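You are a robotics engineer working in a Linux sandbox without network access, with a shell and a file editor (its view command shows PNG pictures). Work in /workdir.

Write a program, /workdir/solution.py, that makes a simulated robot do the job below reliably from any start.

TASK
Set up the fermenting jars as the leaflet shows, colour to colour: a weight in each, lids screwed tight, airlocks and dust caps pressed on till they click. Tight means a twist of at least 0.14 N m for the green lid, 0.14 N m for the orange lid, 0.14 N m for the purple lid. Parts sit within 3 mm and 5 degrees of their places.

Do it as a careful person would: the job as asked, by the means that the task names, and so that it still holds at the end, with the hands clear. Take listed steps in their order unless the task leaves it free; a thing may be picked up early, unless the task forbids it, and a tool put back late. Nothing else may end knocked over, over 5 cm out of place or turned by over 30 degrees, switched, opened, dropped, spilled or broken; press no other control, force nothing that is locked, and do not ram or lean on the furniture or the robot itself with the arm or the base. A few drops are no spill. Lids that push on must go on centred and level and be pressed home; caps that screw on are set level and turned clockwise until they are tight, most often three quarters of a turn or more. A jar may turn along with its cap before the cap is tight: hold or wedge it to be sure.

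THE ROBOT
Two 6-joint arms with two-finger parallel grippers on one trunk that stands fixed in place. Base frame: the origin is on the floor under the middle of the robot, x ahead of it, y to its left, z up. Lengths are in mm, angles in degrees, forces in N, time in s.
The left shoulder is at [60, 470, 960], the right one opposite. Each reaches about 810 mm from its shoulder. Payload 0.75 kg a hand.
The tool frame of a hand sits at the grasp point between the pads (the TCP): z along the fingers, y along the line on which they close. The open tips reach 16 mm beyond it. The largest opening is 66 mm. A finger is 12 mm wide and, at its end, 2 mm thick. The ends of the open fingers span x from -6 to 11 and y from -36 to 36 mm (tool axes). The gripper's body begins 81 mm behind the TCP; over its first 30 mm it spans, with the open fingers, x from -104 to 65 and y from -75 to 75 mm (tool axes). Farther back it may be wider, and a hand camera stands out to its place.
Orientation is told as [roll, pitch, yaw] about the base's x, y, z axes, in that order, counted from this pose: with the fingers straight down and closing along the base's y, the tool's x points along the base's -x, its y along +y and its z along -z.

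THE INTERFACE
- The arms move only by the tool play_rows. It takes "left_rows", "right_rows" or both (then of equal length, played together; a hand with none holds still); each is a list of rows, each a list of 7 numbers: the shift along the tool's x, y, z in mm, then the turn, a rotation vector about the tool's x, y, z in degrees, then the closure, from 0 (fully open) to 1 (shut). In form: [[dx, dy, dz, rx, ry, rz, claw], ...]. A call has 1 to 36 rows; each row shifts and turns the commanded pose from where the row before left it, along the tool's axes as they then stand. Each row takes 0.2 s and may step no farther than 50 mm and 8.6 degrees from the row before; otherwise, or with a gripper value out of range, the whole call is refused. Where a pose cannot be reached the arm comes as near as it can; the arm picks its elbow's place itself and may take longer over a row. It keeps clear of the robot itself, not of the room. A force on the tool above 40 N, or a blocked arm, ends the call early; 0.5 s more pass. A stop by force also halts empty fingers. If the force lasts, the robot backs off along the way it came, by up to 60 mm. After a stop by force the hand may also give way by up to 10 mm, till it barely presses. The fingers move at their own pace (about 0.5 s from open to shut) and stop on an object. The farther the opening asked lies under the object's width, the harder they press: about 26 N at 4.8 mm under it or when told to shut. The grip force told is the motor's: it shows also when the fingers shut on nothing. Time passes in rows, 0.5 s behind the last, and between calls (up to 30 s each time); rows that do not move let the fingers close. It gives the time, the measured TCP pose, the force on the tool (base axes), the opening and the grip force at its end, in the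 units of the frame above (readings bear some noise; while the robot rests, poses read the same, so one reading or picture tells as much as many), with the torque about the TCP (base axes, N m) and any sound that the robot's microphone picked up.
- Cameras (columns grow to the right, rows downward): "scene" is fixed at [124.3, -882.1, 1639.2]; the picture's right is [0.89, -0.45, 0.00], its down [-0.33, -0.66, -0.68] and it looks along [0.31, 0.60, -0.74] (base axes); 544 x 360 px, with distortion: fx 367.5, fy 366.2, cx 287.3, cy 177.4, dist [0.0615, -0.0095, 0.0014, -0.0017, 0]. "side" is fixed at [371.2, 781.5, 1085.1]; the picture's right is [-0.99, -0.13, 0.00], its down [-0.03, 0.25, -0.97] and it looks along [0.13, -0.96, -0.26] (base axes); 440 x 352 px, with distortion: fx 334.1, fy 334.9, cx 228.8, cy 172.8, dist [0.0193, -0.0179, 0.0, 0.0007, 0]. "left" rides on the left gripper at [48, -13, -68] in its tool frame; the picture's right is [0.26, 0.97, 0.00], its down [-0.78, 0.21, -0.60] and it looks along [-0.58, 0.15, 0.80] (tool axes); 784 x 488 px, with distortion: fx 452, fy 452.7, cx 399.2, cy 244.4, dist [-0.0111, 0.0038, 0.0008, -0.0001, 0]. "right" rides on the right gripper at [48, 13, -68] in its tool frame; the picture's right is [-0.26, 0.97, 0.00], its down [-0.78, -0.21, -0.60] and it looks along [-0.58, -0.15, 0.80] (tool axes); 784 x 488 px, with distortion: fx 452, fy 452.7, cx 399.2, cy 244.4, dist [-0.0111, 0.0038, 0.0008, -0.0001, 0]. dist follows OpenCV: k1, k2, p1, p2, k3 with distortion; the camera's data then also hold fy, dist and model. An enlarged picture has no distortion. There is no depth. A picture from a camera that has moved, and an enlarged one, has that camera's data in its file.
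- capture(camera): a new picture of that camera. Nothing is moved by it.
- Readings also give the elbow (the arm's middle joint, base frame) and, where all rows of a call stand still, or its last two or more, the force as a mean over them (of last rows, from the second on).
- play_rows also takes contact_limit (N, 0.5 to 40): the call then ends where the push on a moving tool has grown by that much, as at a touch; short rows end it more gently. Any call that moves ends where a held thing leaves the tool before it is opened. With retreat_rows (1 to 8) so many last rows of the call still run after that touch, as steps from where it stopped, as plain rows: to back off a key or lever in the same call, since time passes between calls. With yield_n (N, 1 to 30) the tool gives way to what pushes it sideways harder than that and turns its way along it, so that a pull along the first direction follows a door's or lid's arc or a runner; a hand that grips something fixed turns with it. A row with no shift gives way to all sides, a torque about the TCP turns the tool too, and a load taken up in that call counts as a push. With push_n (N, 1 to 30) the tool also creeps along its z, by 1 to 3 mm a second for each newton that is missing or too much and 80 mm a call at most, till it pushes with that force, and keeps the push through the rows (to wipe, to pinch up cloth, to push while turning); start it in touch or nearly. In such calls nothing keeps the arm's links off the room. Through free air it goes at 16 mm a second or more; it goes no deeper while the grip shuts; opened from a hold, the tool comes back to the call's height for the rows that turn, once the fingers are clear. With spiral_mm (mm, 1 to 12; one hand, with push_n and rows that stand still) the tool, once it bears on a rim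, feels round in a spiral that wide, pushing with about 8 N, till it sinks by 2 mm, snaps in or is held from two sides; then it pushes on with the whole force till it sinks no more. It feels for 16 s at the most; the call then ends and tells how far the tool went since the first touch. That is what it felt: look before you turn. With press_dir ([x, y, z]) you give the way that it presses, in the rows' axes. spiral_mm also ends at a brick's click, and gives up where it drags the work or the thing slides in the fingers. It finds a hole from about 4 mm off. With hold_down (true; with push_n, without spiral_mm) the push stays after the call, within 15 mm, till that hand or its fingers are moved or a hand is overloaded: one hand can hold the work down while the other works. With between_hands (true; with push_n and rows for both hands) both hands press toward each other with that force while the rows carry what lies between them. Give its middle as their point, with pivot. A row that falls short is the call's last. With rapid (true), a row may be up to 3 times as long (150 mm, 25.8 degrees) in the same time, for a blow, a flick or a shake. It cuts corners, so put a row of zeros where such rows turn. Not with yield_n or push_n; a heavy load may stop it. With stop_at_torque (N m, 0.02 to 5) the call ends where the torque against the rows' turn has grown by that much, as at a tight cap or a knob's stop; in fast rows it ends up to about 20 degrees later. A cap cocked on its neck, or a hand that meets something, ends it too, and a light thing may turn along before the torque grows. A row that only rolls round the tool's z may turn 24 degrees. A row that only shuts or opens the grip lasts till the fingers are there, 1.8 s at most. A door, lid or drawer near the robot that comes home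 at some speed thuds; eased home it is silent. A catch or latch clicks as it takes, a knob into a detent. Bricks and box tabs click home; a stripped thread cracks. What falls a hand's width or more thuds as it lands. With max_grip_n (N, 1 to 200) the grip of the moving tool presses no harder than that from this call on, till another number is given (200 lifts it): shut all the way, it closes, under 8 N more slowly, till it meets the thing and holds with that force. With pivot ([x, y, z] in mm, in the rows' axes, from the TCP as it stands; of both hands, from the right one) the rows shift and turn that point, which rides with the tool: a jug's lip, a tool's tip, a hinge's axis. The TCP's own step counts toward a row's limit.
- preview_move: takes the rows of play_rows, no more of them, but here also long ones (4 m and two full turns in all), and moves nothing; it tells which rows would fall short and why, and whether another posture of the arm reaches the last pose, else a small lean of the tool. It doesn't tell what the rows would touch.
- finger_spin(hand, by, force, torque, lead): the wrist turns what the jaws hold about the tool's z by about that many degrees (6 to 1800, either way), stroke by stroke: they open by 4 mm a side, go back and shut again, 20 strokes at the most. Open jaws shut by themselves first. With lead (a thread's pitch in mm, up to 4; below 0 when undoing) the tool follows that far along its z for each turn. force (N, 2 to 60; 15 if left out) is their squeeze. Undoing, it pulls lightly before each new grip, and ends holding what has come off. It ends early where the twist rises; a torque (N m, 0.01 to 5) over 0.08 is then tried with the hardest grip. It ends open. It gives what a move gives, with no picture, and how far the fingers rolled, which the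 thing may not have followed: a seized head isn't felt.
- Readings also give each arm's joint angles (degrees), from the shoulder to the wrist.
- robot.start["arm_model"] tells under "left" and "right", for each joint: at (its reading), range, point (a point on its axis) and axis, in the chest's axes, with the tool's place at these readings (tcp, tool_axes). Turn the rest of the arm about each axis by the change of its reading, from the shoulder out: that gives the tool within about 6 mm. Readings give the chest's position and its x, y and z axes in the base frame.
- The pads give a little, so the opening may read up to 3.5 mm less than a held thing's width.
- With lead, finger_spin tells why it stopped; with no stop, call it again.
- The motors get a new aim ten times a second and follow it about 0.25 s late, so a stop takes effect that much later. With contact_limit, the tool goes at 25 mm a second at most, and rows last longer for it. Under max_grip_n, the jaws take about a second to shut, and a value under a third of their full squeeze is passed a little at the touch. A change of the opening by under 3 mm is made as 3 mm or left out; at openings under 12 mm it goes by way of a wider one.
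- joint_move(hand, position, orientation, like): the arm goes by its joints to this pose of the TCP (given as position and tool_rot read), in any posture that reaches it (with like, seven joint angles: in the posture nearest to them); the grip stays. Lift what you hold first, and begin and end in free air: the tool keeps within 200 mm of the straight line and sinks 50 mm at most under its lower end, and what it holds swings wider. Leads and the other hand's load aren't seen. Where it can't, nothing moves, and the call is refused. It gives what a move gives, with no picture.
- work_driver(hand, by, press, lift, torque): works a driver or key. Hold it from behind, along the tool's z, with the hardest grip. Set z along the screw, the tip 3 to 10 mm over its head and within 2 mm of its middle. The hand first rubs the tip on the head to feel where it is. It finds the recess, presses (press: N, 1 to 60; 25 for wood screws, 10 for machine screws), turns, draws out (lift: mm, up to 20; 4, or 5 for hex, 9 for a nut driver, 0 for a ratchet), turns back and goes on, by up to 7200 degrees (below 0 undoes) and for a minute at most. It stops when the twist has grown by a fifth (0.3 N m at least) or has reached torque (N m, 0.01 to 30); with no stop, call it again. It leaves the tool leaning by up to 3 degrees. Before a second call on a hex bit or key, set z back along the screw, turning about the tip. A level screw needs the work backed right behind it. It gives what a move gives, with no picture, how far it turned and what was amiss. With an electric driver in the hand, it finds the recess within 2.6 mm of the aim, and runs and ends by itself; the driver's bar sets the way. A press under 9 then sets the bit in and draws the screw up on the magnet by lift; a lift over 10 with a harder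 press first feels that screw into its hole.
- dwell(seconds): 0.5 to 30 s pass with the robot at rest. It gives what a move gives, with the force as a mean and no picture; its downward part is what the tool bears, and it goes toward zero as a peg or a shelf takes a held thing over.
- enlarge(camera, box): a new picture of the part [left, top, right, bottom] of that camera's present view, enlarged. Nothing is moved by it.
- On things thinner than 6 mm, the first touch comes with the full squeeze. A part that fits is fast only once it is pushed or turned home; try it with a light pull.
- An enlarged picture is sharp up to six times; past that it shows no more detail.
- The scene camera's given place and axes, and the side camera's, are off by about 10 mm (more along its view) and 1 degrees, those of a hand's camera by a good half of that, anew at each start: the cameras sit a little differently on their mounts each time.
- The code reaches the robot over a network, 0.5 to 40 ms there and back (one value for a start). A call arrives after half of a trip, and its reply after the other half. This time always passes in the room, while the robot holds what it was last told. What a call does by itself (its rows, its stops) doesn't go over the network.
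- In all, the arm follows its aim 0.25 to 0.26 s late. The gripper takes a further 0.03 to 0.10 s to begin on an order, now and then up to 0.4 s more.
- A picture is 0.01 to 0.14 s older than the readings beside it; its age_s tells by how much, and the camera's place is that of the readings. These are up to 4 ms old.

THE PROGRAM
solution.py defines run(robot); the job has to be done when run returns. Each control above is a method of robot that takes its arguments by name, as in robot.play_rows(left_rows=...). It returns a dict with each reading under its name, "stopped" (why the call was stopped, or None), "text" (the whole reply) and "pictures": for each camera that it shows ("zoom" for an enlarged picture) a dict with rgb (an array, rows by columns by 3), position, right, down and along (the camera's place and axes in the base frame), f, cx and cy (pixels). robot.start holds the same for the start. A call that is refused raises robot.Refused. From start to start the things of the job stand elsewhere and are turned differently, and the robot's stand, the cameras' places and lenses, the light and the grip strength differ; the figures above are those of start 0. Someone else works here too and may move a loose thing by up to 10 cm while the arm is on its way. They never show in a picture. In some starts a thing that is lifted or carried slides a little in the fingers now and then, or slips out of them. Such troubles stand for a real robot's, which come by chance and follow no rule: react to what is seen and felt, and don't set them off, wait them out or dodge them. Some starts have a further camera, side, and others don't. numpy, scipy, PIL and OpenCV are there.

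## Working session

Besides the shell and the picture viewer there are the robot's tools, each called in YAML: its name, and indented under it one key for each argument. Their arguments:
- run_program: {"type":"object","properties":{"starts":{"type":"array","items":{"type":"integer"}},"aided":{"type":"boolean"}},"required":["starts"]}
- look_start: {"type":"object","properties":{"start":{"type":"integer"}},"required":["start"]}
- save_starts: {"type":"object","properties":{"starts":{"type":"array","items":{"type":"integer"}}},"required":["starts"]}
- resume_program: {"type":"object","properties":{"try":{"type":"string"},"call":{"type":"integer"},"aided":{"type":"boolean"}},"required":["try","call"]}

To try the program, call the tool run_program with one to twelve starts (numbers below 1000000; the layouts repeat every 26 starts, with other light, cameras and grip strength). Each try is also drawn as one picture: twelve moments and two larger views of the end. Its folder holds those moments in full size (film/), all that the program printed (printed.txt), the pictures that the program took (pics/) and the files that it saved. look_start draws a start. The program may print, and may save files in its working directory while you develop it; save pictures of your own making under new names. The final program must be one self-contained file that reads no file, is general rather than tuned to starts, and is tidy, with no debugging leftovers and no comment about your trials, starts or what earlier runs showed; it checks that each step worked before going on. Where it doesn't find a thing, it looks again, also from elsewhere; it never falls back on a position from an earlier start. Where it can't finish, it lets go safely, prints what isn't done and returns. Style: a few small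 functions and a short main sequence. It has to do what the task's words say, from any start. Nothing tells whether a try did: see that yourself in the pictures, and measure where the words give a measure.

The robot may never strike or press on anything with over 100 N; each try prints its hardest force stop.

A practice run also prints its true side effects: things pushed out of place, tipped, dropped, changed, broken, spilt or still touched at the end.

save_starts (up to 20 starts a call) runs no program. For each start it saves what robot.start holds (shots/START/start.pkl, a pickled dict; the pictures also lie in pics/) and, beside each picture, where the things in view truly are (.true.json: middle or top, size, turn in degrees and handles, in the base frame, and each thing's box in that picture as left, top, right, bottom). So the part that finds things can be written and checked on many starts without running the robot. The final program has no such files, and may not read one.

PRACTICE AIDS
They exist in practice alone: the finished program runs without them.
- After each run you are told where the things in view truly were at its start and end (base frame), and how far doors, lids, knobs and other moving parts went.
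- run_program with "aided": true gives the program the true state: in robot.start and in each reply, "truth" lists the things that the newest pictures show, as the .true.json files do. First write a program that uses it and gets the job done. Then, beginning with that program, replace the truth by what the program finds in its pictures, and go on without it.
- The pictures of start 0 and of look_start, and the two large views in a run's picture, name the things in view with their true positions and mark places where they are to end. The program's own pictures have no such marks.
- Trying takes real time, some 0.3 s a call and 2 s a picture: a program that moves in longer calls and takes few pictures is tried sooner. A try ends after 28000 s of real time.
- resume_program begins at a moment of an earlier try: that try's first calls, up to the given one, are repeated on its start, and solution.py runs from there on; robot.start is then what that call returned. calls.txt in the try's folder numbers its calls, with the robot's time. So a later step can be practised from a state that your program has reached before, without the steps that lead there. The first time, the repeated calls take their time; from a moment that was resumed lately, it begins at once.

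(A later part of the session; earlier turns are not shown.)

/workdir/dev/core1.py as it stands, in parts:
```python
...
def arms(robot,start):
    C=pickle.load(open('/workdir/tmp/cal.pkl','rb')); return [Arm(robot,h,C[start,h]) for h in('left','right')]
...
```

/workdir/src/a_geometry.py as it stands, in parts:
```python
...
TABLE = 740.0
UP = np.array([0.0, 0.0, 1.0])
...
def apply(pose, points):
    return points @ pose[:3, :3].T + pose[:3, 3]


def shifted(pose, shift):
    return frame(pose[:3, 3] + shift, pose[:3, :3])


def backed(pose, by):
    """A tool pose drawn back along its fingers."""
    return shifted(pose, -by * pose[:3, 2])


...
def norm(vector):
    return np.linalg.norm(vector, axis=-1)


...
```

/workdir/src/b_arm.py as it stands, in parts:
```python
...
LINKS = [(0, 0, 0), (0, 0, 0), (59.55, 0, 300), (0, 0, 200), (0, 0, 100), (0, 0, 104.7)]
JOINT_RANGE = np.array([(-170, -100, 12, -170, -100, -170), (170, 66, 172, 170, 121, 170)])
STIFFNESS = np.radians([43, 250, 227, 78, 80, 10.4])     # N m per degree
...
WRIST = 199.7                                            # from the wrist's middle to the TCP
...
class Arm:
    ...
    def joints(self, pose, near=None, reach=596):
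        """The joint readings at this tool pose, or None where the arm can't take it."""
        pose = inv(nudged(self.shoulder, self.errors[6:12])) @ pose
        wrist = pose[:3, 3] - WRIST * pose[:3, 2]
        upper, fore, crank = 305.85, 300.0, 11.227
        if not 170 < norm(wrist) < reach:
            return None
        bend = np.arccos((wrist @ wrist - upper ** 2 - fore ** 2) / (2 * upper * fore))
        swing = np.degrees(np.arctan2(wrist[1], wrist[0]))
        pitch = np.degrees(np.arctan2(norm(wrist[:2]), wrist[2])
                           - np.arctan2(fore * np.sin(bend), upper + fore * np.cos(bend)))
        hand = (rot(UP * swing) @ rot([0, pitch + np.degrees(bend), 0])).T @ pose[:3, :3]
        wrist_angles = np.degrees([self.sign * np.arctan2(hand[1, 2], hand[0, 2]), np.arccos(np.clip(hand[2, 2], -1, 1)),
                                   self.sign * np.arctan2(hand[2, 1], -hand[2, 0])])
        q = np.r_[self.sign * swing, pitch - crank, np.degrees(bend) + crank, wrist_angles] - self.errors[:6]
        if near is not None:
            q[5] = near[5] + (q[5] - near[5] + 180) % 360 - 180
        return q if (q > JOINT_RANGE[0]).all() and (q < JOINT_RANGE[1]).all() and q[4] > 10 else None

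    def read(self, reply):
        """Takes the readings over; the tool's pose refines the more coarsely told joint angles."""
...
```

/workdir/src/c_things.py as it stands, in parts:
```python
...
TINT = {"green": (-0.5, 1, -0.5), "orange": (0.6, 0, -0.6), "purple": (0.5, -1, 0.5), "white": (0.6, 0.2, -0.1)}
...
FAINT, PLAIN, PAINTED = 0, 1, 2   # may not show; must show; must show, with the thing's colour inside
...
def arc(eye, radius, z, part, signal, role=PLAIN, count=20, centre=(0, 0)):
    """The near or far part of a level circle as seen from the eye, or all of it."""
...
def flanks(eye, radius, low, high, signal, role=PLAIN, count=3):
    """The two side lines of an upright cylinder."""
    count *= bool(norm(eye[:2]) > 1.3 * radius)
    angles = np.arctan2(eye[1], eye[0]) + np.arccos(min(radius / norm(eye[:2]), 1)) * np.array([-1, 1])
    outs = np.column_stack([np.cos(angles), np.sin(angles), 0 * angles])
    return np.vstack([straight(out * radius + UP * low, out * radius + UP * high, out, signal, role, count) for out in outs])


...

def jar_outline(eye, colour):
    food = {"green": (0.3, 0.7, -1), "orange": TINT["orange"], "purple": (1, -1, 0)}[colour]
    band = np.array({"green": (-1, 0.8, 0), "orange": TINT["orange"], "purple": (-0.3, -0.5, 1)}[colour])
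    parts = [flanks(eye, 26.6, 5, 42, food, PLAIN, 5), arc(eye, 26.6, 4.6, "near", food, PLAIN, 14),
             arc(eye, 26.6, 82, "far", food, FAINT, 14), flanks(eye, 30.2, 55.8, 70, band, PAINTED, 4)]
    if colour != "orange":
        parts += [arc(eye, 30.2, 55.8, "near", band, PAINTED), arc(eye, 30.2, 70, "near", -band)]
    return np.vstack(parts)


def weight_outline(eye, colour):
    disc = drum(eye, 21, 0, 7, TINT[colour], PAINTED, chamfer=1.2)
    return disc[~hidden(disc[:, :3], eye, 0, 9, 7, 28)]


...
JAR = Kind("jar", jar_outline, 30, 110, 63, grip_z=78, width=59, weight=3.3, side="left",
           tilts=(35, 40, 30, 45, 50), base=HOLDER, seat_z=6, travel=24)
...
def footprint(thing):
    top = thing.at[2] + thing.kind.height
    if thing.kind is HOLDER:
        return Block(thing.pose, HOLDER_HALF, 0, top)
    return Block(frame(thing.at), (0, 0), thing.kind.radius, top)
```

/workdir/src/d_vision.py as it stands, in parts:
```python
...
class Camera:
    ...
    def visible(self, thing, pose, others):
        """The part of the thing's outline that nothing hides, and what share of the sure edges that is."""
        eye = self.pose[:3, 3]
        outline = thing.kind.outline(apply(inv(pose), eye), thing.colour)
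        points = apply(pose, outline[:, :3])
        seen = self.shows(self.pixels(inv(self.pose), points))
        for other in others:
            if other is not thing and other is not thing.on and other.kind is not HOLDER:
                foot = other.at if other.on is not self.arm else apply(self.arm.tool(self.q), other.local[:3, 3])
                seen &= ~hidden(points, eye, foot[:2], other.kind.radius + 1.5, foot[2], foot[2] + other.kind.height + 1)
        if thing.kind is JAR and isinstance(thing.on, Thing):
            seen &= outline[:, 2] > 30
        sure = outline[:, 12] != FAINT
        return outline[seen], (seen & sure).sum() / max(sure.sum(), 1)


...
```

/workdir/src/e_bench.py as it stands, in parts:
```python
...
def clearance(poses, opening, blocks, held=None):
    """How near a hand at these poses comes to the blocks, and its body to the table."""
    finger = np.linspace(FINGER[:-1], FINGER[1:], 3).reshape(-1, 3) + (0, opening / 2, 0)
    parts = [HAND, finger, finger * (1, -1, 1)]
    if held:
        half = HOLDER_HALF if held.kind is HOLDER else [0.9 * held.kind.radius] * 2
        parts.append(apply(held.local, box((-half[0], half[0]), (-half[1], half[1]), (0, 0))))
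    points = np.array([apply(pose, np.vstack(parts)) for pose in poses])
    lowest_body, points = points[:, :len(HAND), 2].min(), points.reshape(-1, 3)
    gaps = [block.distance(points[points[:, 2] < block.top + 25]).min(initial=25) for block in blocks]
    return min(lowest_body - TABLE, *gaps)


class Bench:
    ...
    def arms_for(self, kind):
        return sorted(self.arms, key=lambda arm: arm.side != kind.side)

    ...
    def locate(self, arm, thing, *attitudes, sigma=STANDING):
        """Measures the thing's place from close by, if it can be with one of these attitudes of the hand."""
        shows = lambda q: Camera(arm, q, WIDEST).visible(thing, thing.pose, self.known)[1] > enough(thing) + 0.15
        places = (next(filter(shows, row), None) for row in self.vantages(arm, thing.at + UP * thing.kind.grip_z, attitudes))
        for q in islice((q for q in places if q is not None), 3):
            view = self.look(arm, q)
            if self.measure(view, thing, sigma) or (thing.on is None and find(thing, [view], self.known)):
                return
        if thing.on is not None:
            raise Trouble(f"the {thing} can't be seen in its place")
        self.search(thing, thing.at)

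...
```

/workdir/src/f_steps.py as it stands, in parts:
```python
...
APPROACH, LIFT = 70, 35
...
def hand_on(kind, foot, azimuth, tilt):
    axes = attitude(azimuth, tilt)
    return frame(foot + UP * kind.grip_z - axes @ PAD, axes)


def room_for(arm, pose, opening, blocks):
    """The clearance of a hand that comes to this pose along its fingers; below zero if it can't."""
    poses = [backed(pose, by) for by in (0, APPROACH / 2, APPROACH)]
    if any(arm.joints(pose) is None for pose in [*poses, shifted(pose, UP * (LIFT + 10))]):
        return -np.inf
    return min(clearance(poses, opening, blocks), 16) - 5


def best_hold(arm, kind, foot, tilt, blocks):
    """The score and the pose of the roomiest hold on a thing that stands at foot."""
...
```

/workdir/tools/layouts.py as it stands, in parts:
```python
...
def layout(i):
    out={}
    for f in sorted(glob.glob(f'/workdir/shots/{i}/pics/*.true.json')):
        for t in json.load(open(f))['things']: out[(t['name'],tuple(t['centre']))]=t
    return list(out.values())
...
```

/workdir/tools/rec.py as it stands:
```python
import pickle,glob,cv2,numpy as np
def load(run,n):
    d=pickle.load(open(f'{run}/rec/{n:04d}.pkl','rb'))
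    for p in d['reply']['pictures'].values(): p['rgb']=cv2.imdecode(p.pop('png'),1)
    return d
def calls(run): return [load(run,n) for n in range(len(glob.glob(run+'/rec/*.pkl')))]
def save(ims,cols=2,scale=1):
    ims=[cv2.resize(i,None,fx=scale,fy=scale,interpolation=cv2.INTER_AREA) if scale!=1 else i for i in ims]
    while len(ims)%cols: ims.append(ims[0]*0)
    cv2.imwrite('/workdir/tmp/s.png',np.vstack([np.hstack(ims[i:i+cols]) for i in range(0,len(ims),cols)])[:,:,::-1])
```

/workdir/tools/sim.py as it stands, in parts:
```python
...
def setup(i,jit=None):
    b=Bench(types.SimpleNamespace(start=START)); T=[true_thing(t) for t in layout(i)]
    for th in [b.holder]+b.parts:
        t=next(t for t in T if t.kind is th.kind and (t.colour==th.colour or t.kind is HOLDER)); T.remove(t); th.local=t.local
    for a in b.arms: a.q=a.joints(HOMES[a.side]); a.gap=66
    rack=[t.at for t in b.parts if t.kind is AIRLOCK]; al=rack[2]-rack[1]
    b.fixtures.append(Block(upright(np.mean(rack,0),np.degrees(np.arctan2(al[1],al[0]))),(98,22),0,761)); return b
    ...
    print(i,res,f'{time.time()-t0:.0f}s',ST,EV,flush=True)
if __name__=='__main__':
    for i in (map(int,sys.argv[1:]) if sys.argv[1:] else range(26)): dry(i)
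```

View /workdir/tmp/s.png

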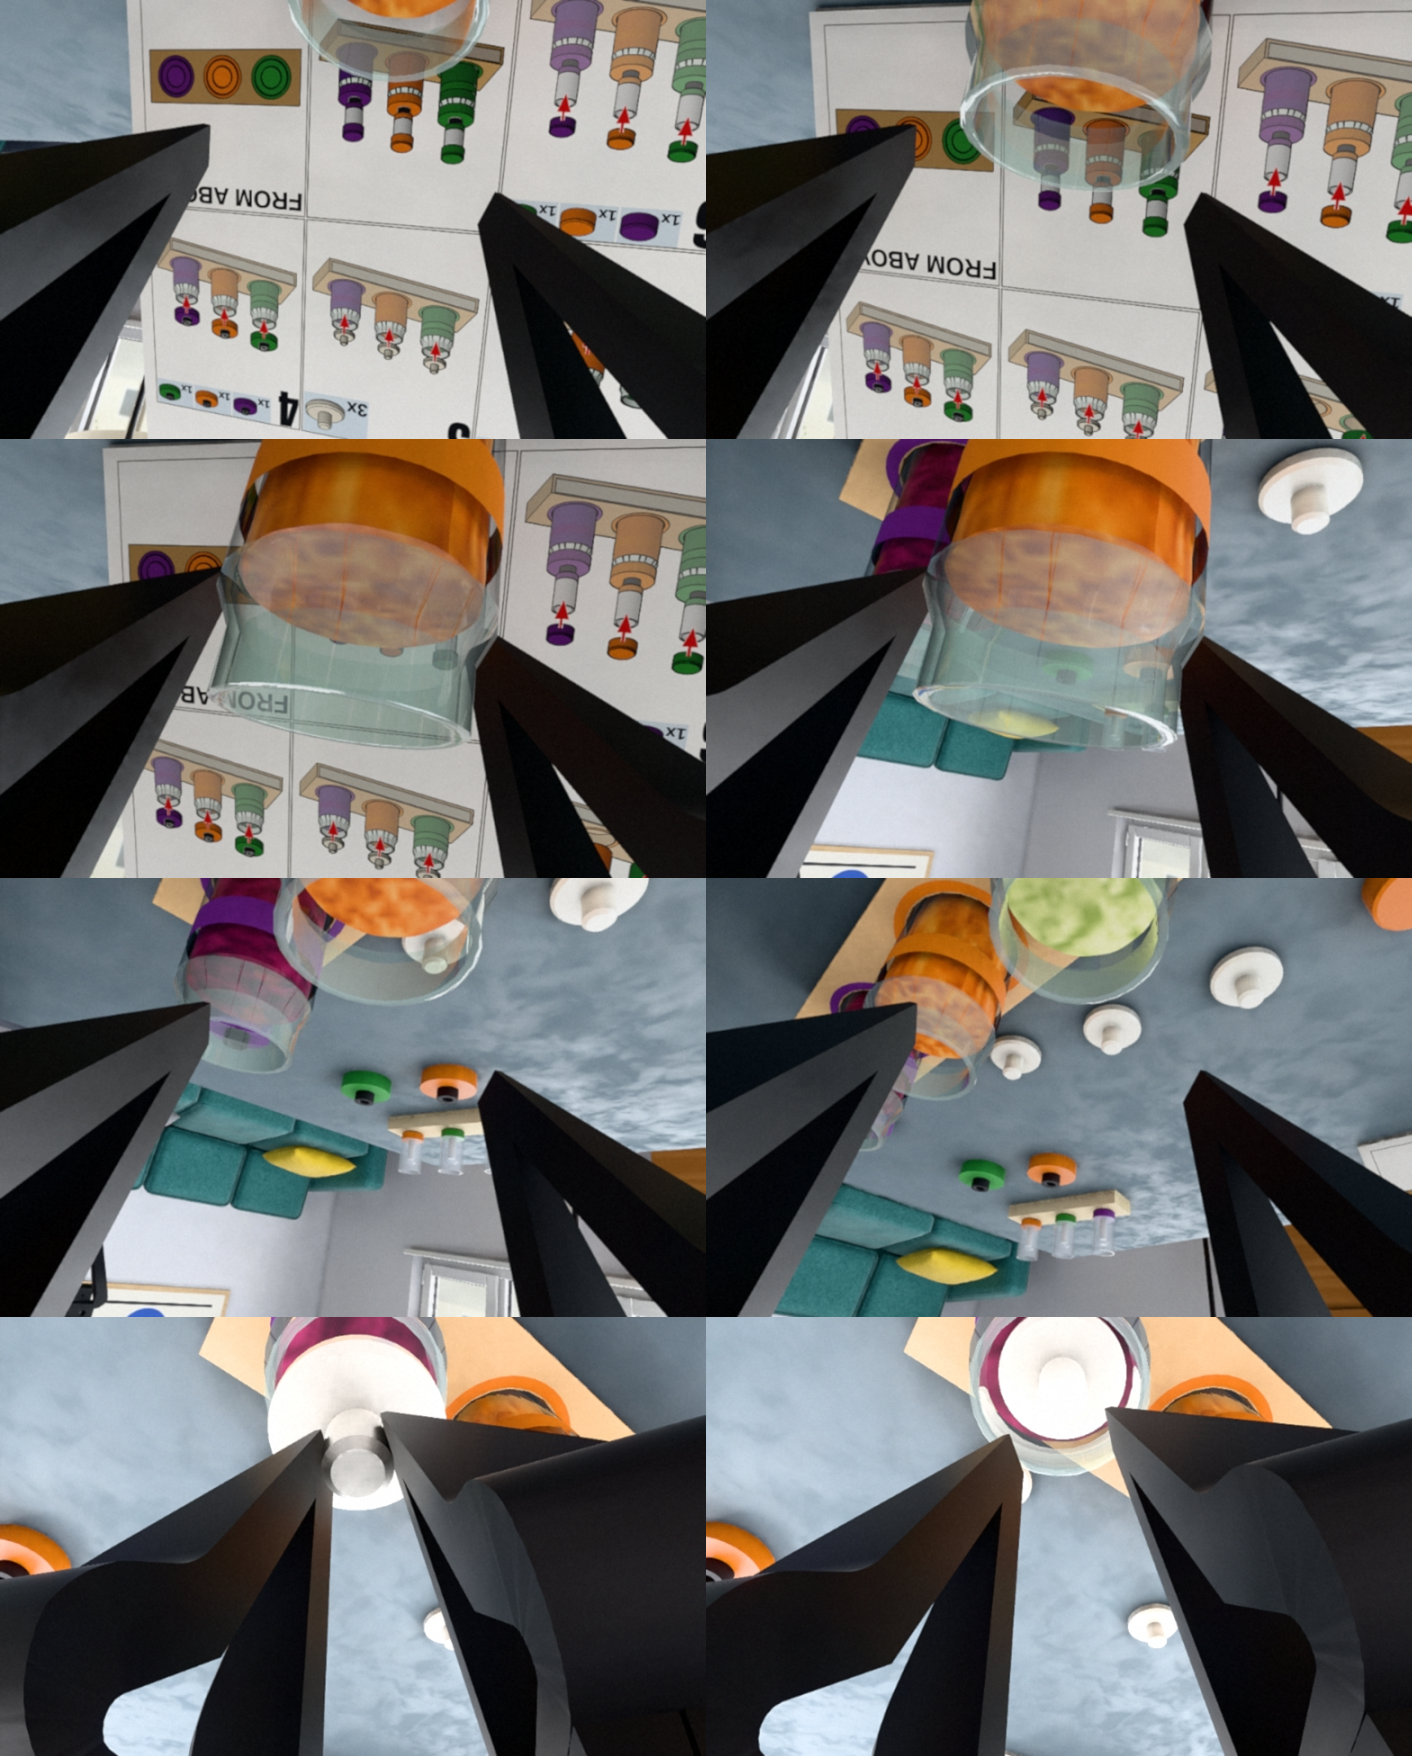

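```bash
cd /workdir && python3 - <<'EOF'
p='src/c_things.py'; s=open(p).read()
i=s.index('def jar_outline'); j=s.index('def weight_outline')
s=s[:i]+'''def jar_outline(eye, colour):
    food = {"green": (0.3, 0.7, -1), "orange": TINT["orange"], "purple": (1, -1, 0)}[colour]
    band = np.array({"green": (-1, 0.8, 0), "orange": TINT["orange"], "purple": (-0.3, -0.5, 1)}[colour])
    parts = [flanks(eye, 26.6, 5, 42, food, PLAIN, 5), arc(eye, 26.6, 4.6, "near", food, PLAIN, 14),
             arc(eye, 26.6, 82, "far", food, PLAIN if norm(eye) < 300 else FAINT, 14),
             arc(eye, 26.6, 82, "near", (0, 0.3, 0.5), FAINT, 14), flanks(eye, 30.2, 55.8, 70, band, PAINTED, 4)]
    if colour != "orange":
        parts += [arc(eye, 30.2, 55.8, "near", band, PAINTED), arc(eye, 30.2, 70, "near", -band)]
    return np.vstack(parts)


'''+s[j:]
open(p,'w').write(s)
p='src/d_vision.py'; s=open(p).read()
s=s.replace('''        points = apply(pose, outline[:, :3])
        seen =''','''        if thing.kind is JAR and isinstance(thing.on, Thing):
            outline = outline[outline[:, 2] > 30]
        points = apply(pose, outline[:, :3])
        seen =''')
s=s.replace('''        if thing.kind is JAR and isinstance(thing.on, Thing):
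            seen &= outline[:, 2] > 30
''','')
open(p,'w').write(s)
p='src/e_bench.py'; s=open(p).read()
s=s.replace("thing.at + UP * thing.kind.grip_z, attitudes","thing.at + UP * thing.kind.paint_z, attitudes")
open(p,'w').write(s)
EOF
V=1 python3 tools/sim.py 0 2>&1 | tail -n +16
```

```text
     see holder 0.55 r t15 a0 236
     see holder 0.5 l t40 a-4 174
     see purple jar 0.75 l t40 a0 197
  grasp purple jar [534.  90. 740.] l t40 a0 [39. 38. 89. -0. 13. -0.]
     see purple jar 0.72 l t40 a0 138
    release [ 368. -175.  746.] l t40 a0 [64. 60. 44.  0. 36.  0.]
     see purple jar 0.98 l t40 a0 197
     see holder 0.52 l t15 a0 303
     see orange jar 0.72 l t40 a35 249
  grasp orange jar [675. 144. 740.] l t40 a30 [ 35.  61.  42. -32.  47.  53.]
     see orange jar 0.56 l t40 a0 138
    release [368. -80. 746.] l t40 a0 [61. 41. 81. -0. 17.  0.]
     see orange jar 0.96 l t40 a0 197
     see holder 0.45 l t35 a6 296
     see green jar 0.74 l t35 a0 200
  grasp green jar [565. 229. 740.] l t35 a0 [26. 32. 98. -0. 15.  0.]
     see green jar 0.72 l t35 a0 143
    release [368.  15. 746.] l t35 a0 [ 56.  30. 101.   0.  15.  -0.]
     see green jar 0.95 l t35 a0 200
     see green jar 0.87 r t10 a0 214
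     see weight for the green jar 1.0 r t10 a101 162
  grasp weight for the green jar [460. -70. 740.] r t10 a100 [  41.   60.   49.   10.   74. -107.]
     see weight for the green jar 0.72 r t10 a0 107
    release [368.01  15.   828.  ] r t10 a0 [58. 44. 63. -0. 64.  0.]
     see orange jar 1.0 r t10 a0 214
     see weight for the orange jar 1.0 r t10 a102 162
  grasp weight for the orange jar [ 467. -158.  740.] r t10 a100 [  34.   48.   73.   11.   62. -109.]
     see weight for the orange jar 0.72 r t10 a0 107
    release [368.01 -80.   828.  ] r t10 a0 [52. 29. 89.  0. 52.  0.]
     see purple jar 0.8 r t0 a0 217
     see weight for the purple jar 1.0 r t0 a0 163
  grasp weight for the purple jar [ 465. -228.  740.] r t0 a-0 [31. 39. 89.  0. 52.  0.]
     see weight for the purple jar 0.62 r t0 a0 109
    release [ 368.01 -175.    828.  ] r t0 a-0 [44. 23. 99. -0. 58.  0.]
     see green jar 0.8 r t10 a0 268
     see green lid 0.88 r t10 a0 168
  grasp green lid [ 449. -486.  740.] r t10 a0 [ -2.  26. 120.   0.  24.   0.]
     see green lid 0.86 r t10 a0 100
    release [368.01  15.   843.  ] r t10 a0 [58. 43. 62. -0. 65.  0.]
  grasp green lid [368.01  15.   843.  ] r t0 a165 [  58.   53.   42.    0.   84. -165.]
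    release [368.01  15.01 843.  ] r t0 a45 [ 58.  53.  42.   0.  84. -45.]
     see green lid 0.88 r t15 a0 168
     see orange jar 1.0 r t0 a0 337
     see orange lid 0.88 r t0 a0 169
  grasp orange lid [ 609. -334.  740.] r t0 a-0 [14. 58. 53.  0. 69.  0.]
     see orange lid 0.88 r t0 a0 101
    release [368.01 -80.   843.  ] r t0 a0 [52. 34. 77.  0. 68.  0.]
  grasp orange lid [368.01 -80.   843.  ] r t0 a165 [  52.   34.   77.   -0.   68. -165.]
    release [368.01 -79.99 843.  ] r t0 a45 [ 52.  34.  77.   0.  68. -45.]
     see orange lid 0.91 r t0 a45 166
     see purple jar 0.78 r t0 a0 271
     see purple lid 0.88 r t0 a0 169
  grasp purple lid [ 388. -296.  740.] r t0 a0 [ 28.  27. 116.   0.  37.   0.]
     see purple lid 0.88 r t0 a0 101
    release [ 368.01 -175.    843.  ] r t0 a0 [44. 22. 98.  0. 59. -0.]
  grasp purple lid [ 368.01 -175.    843.  ] r t0 a165 [  44.   22.   98.    0.   59. -165.]
    release [ 368.01 -174.99  843.  ] r t0 a45 [ 44.  22.  98.   0.  59. -45.]
     see purple lid 0.91 r t0 a45 166
     see green lid 0.87 r t35 a-0 165
     see green airlock 1.0 r t35 a11 169
  grasp green airlock [ 759. -417.  746.] r t35 a10 [  2.  63.  43.  11.  40. -18.]
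     see green airlock 1.0 r t35 a-0 116
    release [368.01  15.01 857.01] r t35 a0 [58. 26. 90. -0. 29.  0.]
     see green airlock 1.0 r t35 a0 170
     see orange lid 0.89 r t45 a-11 163
     see orange airlock 1.0 r t45 a0 167
  grasp orange airlock [ 783. -477.  746.] r t45 a0 [-1. 63. 48.  0. 24.  0.]
     see orange airlock 1.0 r t45 a-10 110
    release [368.01 -79.99 857.01] r t45 a-10 [ 56.  12. 118. -60.  12.  70.]
     see orange airlock 1.0 r t45 a-11 167
     see purple lid 0.86 r t30 a0 166
     see purple airlock 1.0 r t30 a0 171
  grasp purple airlock [ 735. -356.  746.] r t30 a0 [10. 61. 45.  0. 44.  0.]
     see purple airlock 1.0 r t30 a0 118
    release [ 368.01 -174.99  857.01] r t30 a0 [ 44.   4. 122.  -0.  24.   0.]
     see purple airlock 1.0 r t30 a0 171
     see purple airlock 1.0 l t45 a12 221
     see purple dust cap 1.0 l t45 a11 163
  grasp purple dust cap [400. 110. 740.] l t45 a10 [  51.   35.  119. -151.   21.  163.]
     see purple dust cap 0.85 l t45 a10 96
    release [ 368.01 -175.    916.01] l t45 a10 [ 67.  51.  44. -13.  41.  19.]
     see purple dust cap 1.0 l t45 a11 162
     see orange airlock 1.0 l t25 a0 172
     see orange dust cap 1.0 l t25 a-63 167
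  grasp orange dust cap [460.  30. 740.] l t25 a-60 [ 40.  57.  58.  28.  58. -81.]
     see orange dust cap 0.85 l t25 a0 99
    release [368.01 -79.99 916.01] l t25 a0 [61. 41. 54.  0. 60.  0.]
     see orange dust cap 1.0 l t25 a0 165
     see green airlock 1.0 l t20 a0 173
     see green dust cap 1.0 l t20 a0 168
  grasp green dust cap [398. 204. 740.] l t20 a0 [ 38.  28. 119.   0.  14.   0.]
     see green dust cap 0.85 l t20 a0 100
    release [368.01  15.01 916.01] l t20 a0 [56. 27. 78. -0. 55.  0.]
     see green dust cap 1.0 l t20 a0 166
     see holder 0.48 r t15 a-45 236
     see holder 0.46 r t15 a-44 236
     see holder 0.46 r t15 a-44 236
     see holder 0.57 r t15 a-46 303
0 ok 9s {'calls': 376, 'rows': 2821, 'pics': 69} ['park ww 42', 'park pd 21', 'park od 91', 'holder w16 right']
```

```bash
cd /workdir && python3 - <<'EOF'
p='src/b_arm.py'; s=open(p).read()
s=s.replace("JOINT_RANGE = np.array([(-170, -100, 12, -170, -100, -170), (170, 66, 172, 170, 121, 170)])","JOINT_RANGE = np.array([(-170, -100, 12, -110, 10, -170), (170, 66, 172, 110, 121, 170)])   # as far as it is used")
s=s.replace(" and q[4] > 10 else None"," else None")
open(p,'w').write(s)
p='src/f_steps.py'; s=open(p).read()
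s=s.replace('''    if any(arm.joints(pose) is None for pose in [*poses, shifted(pose, UP * (LIFT + 10))]):
        return -np.inf
    return min(clearance(poses, opening, blocks), 16) - 5
''','''    angles = [arm.joints(pose) for pose in [*poses, shifted(pose, UP * (LIFT + 10))]]
    if any(q is None for q in angles):
        return -np.inf
    return min(clearance(poses, opening, blocks) - 5, min(q[4] for q in angles) - 12, 11)   # a straight wrist is awkward
''')
open(p,'w').write(s)
EOF
(python3 tools/sim.py $(seq 0 12) > tmp/a.txt 2>&1 &  python3 tools/sim.py $(seq 13 25) > tmp/b.txt 2>&1; wait); cat tmp/a.txt tmp/b.txt
```

```text
0 ok 9s {'calls': 376, 'rows': 2876, 'pics': 69} ['park ww 42', 'park pd 40', 'park od 87', 'holder w16 right']
1 FAIL slide: Trouble("the right arm can't take a straight way") 7s {'calls': 379, 'rows': 2704, 'pics': 70} ['park ww 21', 'park ww 20', 'park ww 34', 'park pl 28', 'holder w16 right']
2 FAIL clear orange jar: Trouble('there is no way to take the orange jar') 19s {'calls': 0, 'rows': 0, 'pics': 0} []
3 ok 10s {'calls': 375, 'rows': 2886, 'pics': 69} ['park ww 24', 'park ww 32', 'park od 34', 'holder w16 right']
4 ok 9s {'calls': 388, 'rows': 2888, 'pics': 71} ['park ww 9', 'park ww 125', 'park pl 36', 'park od 67', 'holder w16 right']
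5 ok 9s {'calls': 358, 'rows': 2767, 'pics': 67} ['park ww 36', 'park od 64', 'holder w16 right']
6 ok 10s {'calls': 376, 'rows': 2898, 'pics': 69} ['park pl 42', 'park pd 38', 'park od 96', 'holder w33 right']
7 FAIL clear orange airlock: Trouble('there is no way to take the orange airlock') 27s {'calls': 28, 'rows': 154, 'pics': 4} ['park ww 31', 'park ww 40']
8 FAIL clear purple airlock: Trouble('there is no way to take the purple airlock') 31s {'calls': 26, 'rows': 160, 'pics': 4} ['park ww 63', 'park pl 36']
9 ok 10s {'calls': 346, 'rows': 2701, 'pics': 65} ['park pl 60', 'holder w16 right']
10 FAIL clear purple airlock: Trouble('there is no way to take the purple airlock') 27s {'calls': 14, 'rows': 76, 'pics': 2} ['park ww 44']
11 ok 9s {'calls': 377, 'rows': 2870, 'pics': 69} ['park ww 93', 'park pd 55', 'park od 56', 'holder w16 right']
12 ok 7s {'calls': 330, 'rows': 2546, 'pics': 63} ['holder w16 right']
13 ok 9s {'calls': 374, 'rows': 2776, 'pics': 69} ['park ww 30', 'park pl 37', 'park od 66', 'holder w16 right']
14 ok 8s {'calls': 358, 'rows': 2681, 'pics': 67} ['park ww 25', 'park pl 72', 'holder w33 right']
15 FAIL clear orange jar: Trouble('there is no way to take the orange jar') 19s {'calls': 0, 'rows': 0, 'pics': 0} []
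16 FAIL clear orange jar: Trouble('there is no way to take the orange jar') 21s {'calls': 0, 'rows': 0, 'pics': 0} []
17 ok 8s {'calls': 378, 'rows': 2830, 'pics': 69} ['park ww 17', 'park pd 25', 'park gd 16', 'holder w16 right']
18 FAIL slide: Trouble("the right arm can't take a straight way") 8s {'calls': 365, 'rows': 2664, 'pics': 68} ['park ww 15', 'park ww 42', 'park pl 77', 'holder w16 right']
19 FAIL clear purple airlock: Trouble('there is no way to take the purple airlock') 29s {'calls': 14, 'rows': 83, 'pics': 2} ['park ww 85']
20 ok 8s {'calls': 369, 'rows': 2744, 'pics': 69} ['park ww 38', 'park ww 17', 'park pl 96', 'holder w16 right']
21 ok 9s {'calls': 359, 'rows': 2705, 'pics': 67} ['park pd 50', 'park od 118', 'holder w16 right']
22 ok 10s {'calls': 377, 'rows': 2852, 'pics': 69} ['park ww 12', 'park pd 12', 'park od 108', 'holder w16 right']
23 ok 8s {'calls': 358, 'rows': 2714, 'pics': 67} ['park ww 66', 'park pl 66', 'holder w16 right']
24 ok 10s {'calls': 379, 'rows': 2800, 'pics': 70} ['park ww 21', 'park ww 31', 'park pd 118', 'park od 9', 'holder w16 right']
25 ok 10s {'calls': 402, 'rows': 2936, 'pics': 73} ['park ww 19', 'park ww 20', 'park ww 30', 'park od 14', 'park gd 18', 'holder w16 right']
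```

```bash
cd /workdir && cat > tmp/d.py <<'EOF'
exec(open('/workdir/tools/sim.py').read().split("if __name__")[0])
for i,name in((2,'orange jar'),(15,'orange jar'),(16,'orange jar'),(7,'orange airlock'),(8,'purple airlock'),(10,'purple airlock'),(19,'purple airlock')):
    b=setup(i); p=next(p for p in b.parts if str(p)==name); k=p.kind; arm=b.arms_for(k)[0]
    later=[footprint(o) for o in b.parts[b.parts.index(p)+1:]]
    seat=apply(WORK_PLACE,np.array([95*(COLOURS.index(p.colour)-1),0,k.home_z-TABLE]))
    print(i,name,p.at,round(norm((p.at-arm.shoulder[:3,3])[:2])))
    for lab,foot,bl in(('free',p.at,[]),('fix',p.at,b.fixtures),('later',p.at,b.fixtures+later),('seat',seat,[])):
        print('   ',lab,[round(best_hold(arm,k,foot,t,bl)[0],1) for t in sorted(k.tilts)])
EOF
python3 tmp/d.py
```

```text
2 orange jar [648. 175. 740.] 658Traceback (most recent call last):
  File "/workdir/tmp/d.py", line 8, in <module>
    print('   ',lab,[round(best_hold(arm,k,foot,t,bl)[0],1) for t in sorted(k.tilts)])
                           ~~~~~~~~~^^^^^^^^^^^^^^^^^
  File "solution", line 928, in best_hold
  File "solution", line 919, in room_for
  File "solution", line 790, in clearance
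TypeError: 'numpy.float64' object is not iterable
```

```bash
cd /workdir && sed -i 's/    return min(lowest_body - TABLE, \*gaps)/    return min([lowest_body - TABLE, *gaps])/' src/e_bench.py && python3 tmp/d.py | sed 's/np.float64//g'
```

```text
2 orange jar [648. 175. 740.] 658
    free [11.0, 11.0, 10.7, 10.3, 10.0]
    fix [11.0, 11.0, 10.7, 10.3, 10.0]
    later [-inf, -inf, -inf, -inf, -inf]
    seat [11.0, 11.0, 10.3, 10.0, 10.0]
15 orange jar [663. 120. 740.] 697
    free [-inf, 11.0, 11.0, 10.3, 10.3]
    fix [-inf, 11.0, 11.0, 10.3, 10.3]
    later [-inf, -inf, -inf, -inf, -inf]
    seat [11.0, 11.0, 10.3, 10.0, 10.0]
16 orange jar [656. 133. 740.] 685
    free [11.0, 11.0, 11.0, 10.3, 10.3]
    fix [11.0, 11.0, 11.0, 10.3, 10.3]
    later [-inf, -inf, -inf, -inf, -inf]
    seat [11.0, 11.0, 10.3, 10.0, 10.0]
7 orange airlock [ 792. -385.  746.] 737
    free [-inf, -inf, -inf, -inf, -inf, -inf, -inf, -inf]
    fix [-inf, -inf, -inf, -inf, -inf, -inf, -inf, -inf]
    later [-inf, -inf, -inf, -inf, -inf, -inf, -inf, -inf]
    seat [11.0, 11.0, 11.0, 10.7, 10.3, 10.0, 10.0, 10.3]
8 purple airlock [ 776. -238.  746.] 753
    free [-inf, -inf, -inf, -inf, -inf, -inf, -inf, -inf]
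    fix [-inf, -inf, -inf, -inf, -inf, -inf, -inf, -inf]
    later [-inf, -inf, -inf, -inf, -inf, -inf, -inf, -inf]
    seat [11.0, 11.0, 11.0, 10.3, 10.0, 10.0, 10.3, 10.0]
10 purple airlock [ 793. -271.  746.] 760
    free [-inf, -inf, -inf, -inf, -inf, -inf, -inf, -inf]
    fix [-inf, -inf, -inf, -inf, -inf, -inf, -inf, -inf]
    later [-inf, -inf, -inf, -inf, -inf, -inf, -inf, -inf]
    seat [11.0, 11.0, 11.0, 10.3, 10.0, 10.0, 10.3, 10.0]
19 purple airlock [ 802. -319.  746.] 757
    free [-inf, -inf, -inf, -inf, -inf, -inf, -inf, -inf]
    fix [-inf, -inf, -inf, -inf, -inf, -inf, -inf, -inf]
    later [-inf, -inf, -inf, -inf, -inf, -inf, -inf, -inf]
    seat [11.0, 11.0, 11.0, 10.3, 10.0, 10.0, 10.3, 10.0]
```

```bash
cd /workdir && python3 - <<'EOF'
import pickle,sys
s=pickle.load(open('shots/0/start.pkl','rb'))
m=s['arm_model']['right']
print([j['range'] for j in (m['joints'] if isinstance(m,dict) and 'joints' in m else m)] )
sys.path.insert(0,'tools')
from layouts import *
D=[]
for i in range(26):
    D.append([round(float(np.hypot(t['centre'][0]-60,t['centre'][1]+470))) for c in('green','orange','purple') for t in layout(i) if t['name']==c+' airlock'])
print(D)
EOF
grep -l "out of reach" runs/*/log.txt | head; grep -h "reach\|limit" runs/*/log.txt | cut -c1-260 | head
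```

```text
runs/015_start18/log.txt
every row is in reach
right hand would fall short: row 1 (row 1: the arm is stretched; short by 429.0 mm and 0.0 degrees; no clear posture reaches the last pose from here)
455 r line p[246.5 -62.4 825. ] e[ 1.5  0.6 55.   0.5  0.1  0.2] dq[  3  76 -17 -47 -29  80] F[-1  0  3] M[-11   1  -4] g65.8/0  ["right hand out of reach, approached as far as the arm can: row 3 (row 3: the arm would meet the robot's body; short by 4.0 mm andTraceback (most recent call last):
  File "<stdin>", line 4, in <module>
TypeError: string indices must be integers, not 'str'
```

```bash
cd /workdir && python3 - <<'EOF'
import pickle,sys
s=pickle.load(open('shots/0/start.pkl','rb'))
m=s['arm_model']['right']
print(str(m)[:1200])
sys.path.insert(0,'tools')
from layouts import *
D=[]
for i in range(26):
    D.append([round(float(np.hypot(t['centre'][0]-60,t['centre'][1]+470))) for c in('green','orange','purple') for t in layout(i) if t['name']==c+' airlock'])
print(D)
EOF
```

```text
{'at': [-43.07, 1.88, 0.0, 93.52, -0.08, 86.2, -42.89], 'range': [[-175.0, 175.0], [-104.0, 70.0], [0.0, 0.0], [2.0, 178.0], [-175.0, 175.0], [-105.0, 126.0], [-175.0, 175.0]], 'point': [[60.0, -470.0, -48.0], [60.0, -470.0, 0.0], [60.0, -470.0, 0.0], [110.7, -517.4, 297.9], [256.1, -653.3, 279.0], [328.9, -721.3, 269.6], [326.6, -719.4, 164.9]], 'axis': [[0.0, 0.0, 1.0], [0.6829, 0.7306, 0.0], [0.0, 0.0, 0.0], [0.6829, 0.7306, 0.0], [0.7273, -0.6798, -0.0942], [0.6828, 0.7306, -0.0014], [-0.0215, 0.0181, -0.9996]], 'slides': [False, False, False, False, False, False, False], 'tcp': [324.7, -717.7, 70.0], 'tool_axes': [[-0.9998, 0.0037, 0.0207], [0.004, 0.9998, 0.018], [-0.0207, 0.0181, -0.9996]]}
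[[701, 723, 685], [638, 595, 684], [645, 609, 686], [657, 630, 690], [613, 590, 641], [639, 680, 602], [703, 680, 731], [728, 737, 725], [717, 686, 753], [738, 742, 741], [724, 693, 760], [712, 724, 705], [693, 674, 717], [627, 649, 611], [618, 617, 626], [743, 735, 757], [638, 646, 637], [705, 682, 732], [651, 628, 679], [715, 677, 757], [697, 720, 679], [692, 685, 705], [722, 718, 732], [683, 721, 650], [659, 680, 645], [698, 700, 704]]
```

```bash
cd /workdir && cat > tmp/d.py <<'EOF'
exec(open('/workdir/tools/sim.py').read().split("if __name__")[0])
JOINT_RANGE[1,1]=80; JOINT_RANGE[0,4]=-10
b=setup(10); arm=b.arms[1]
for gz in(42,52,60):
  AIRLOCK.grip_z=gz
  for t in(50,52.5,55,57.5,60):
    out=[]
    for turn in (0,10,20):
        P=hand_on(AIRLOCK,np.array([820,-470,746.]),turn,t); q=arm.joints(P,reach=606); w=norm((backed(P,WRIST)-arm.shoulder)[:3,3])
        q2=arm.joints(backed(P,70),reach=606)
        out.append(f"w{w:.0f} q2 {q[1]:.1f} q6 {q[4]:.1f} back q6 {q2[4]:.1f} q5 {q2[3]:.0f}" if q is not None else 'none')
    print(gz,t,out)
EOF
python3 tmp/d.py
```

```text
42 50 ['w601 q2 74.8 q6 28.8 back q6 14.8 q5 0', 'w604 q2 77.4 q6 33.4 back q6 19.7 q5 33', 'none']
42 52.5 ['w595 q2 72.4 q6 22.4 back q6 9.7 q5 0', 'w599 q2 74.2 q6 26.8 back q6 16.0 q5 45', 'none']
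42 55 ['w590 q2 71.0 q6 16.9 back q6 4.7 q5 0', 'w594 q2 72.5 q6 21.8 back q6 13.3 q5 61', 'w604 q2 78.9 q6 34.3 back q6 25.7 q5 63']Traceback (most recent call last):
  File "/workdir/tmp/d.py", line 11, in <module>
    out.append(f"w{w:.0f} q2 {q[1]:.1f} q6 {q[4]:.1f} back q6 {q2[4]:.1f} q5 {q2[3]:.0f}" if q is not None else 'none')
                                                               ~~^^^
TypeError: 'NoneType' object is not subscriptable
```

```bash
cd /workdir && cat > tmp/d.py <<'EOF'
exec(open('/workdir/tools/sim.py').read().split("if __name__")[0])
JOINT_RANGE[1,1]=80; JOINT_RANGE[0,4]=-10
b=setup(10); arm=b.arms[1]
for gz in(52,58,62):
  AIRLOCK.grip_z=gz
  for t in(50,52.5,55,57.5,60):
    out=[]
    for turn in (0,10):
        P=hand_on(AIRLOCK,np.array([820,-470,746.]),turn,t); q=arm.joints(P,reach=606); w=norm((backed(P,WRIST)-arm.shoulder)[:3,3])
        out.append(f"w{w:.0f} q2 {q[1]:.1f} q6 {q[4]:.1f} q5 {q[3]:.0f}" if q is not None else 'none')
    print(gz,t,out)
EOF
python3 tmp/d.py; rm -f tmp/s.png; python3 - <<'EOF'
import pickle,sys; sys.path.insert(0,'/workdir/tools')
from rec import *
L=pickle.load(open('/workdir/runs/014_start18/log.pkl','rb'))
for i,l in enumerate(L): print(i,l['tag'],l['cam'],l['T'][:3,3].round(),l['gap'])
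save([L[i]['pic']['rgb'] for i in (1,2,4,6,12,14)],2,0.9)
EOF
```

```text
52 50 ['w600 q2 73.5 q6 29.3 q5 0', 'w603 q2 75.9 q6 33.8 q5 18']
52 52.5 ['w595 q2 71.1 q6 23.0 q5 0', 'w598 q2 72.8 q6 27.3 q5 22']
52 55 ['w590 q2 69.7 q6 17.6 q5 0', 'w593 q2 71.1 q6 22.3 q5 29']
52 57.5 ['w585 q2 68.8 q6 12.5 q5 0', 'w589 q2 70.0 q6 18.1 q5 38']
52 60 ['w581 q2 68.2 q6 7.8 q5 0', 'w585 q2 69.4 q6 14.9 q5 50']
58 50 ['w600 q2 72.7 q6 29.7 q5 0', 'w603 q2 75.1 q6 34.1 q5 17']
58 52.5 ['w594 q2 70.4 q6 23.5 q5 0', 'w598 q2 72.1 q6 27.7 q5 22']
58 55 ['w589 q2 69.0 q6 18.0 q5 0', 'w593 q2 70.4 q6 22.6 q5 28']
58 57.5 ['w585 q2 68.0 q6 12.9 q5 0', 'w588 q2 69.3 q6 18.5 q5 37']
58 60 ['w581 q2 67.4 q6 8.2 q5 0', 'w584 q2 68.6 q6 15.2 q5 49']
62 50 ['w600 q2 72.3 q6 30.0 q5 0', 'w603 q2 74.6 q6 34.4 q5 17']
62 52.5 ['w594 q2 69.9 q6 23.8 q5 0', 'w597 q2 71.6 q6 27.9 q5 22']
62 55 ['w589 q2 68.5 q6 18.3 q5 0', 'w592 q2 69.9 q6 22.9 q5 28']
62 57.5 ['w584 q2 67.5 q6 13.2 q5 0', 'w588 q2 68.8 q6 18.7 q5 36']
62 60 ['w580 q2 66.9 q6 8.5 q5 0', 'w584 q2 68.1 q6 15.3 q5 48']
0 purple air right [ 711. -289.  880.] 49.9
1 purple air right [ 712. -290.  841.] 49.9
2 purple air right [ 711. -290.  809.] 49.9
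3 purple air right [ 711. -290.  808.] 29.2
4 purple air right [ 711. -291.  840.] 29.2
5 purple air purple lid right [ 320. -162.  956.] 29.2
6 purple air purple lid right [ 320. -162.  937.] 29.2
7 purple air left [264. 127. 906.] 65.8
8 purple air right [ 311. -173.  920.] 28.8
9 purple air right [ 311. -173.  971.] 49.7
10 purple dust left [457. 265. 802.] 65.8
11 purple dust left [455. 267. 762.] 37.3
12 purple dust left [456. 267. 961.] 37.3
13 purple dust purple air left [ 323. -156.  971.] 37.3
14 purple dust purple air left [ 322. -154.  956.] 37.3
15 purple left [ 314. -139.  978.] 60.3
```

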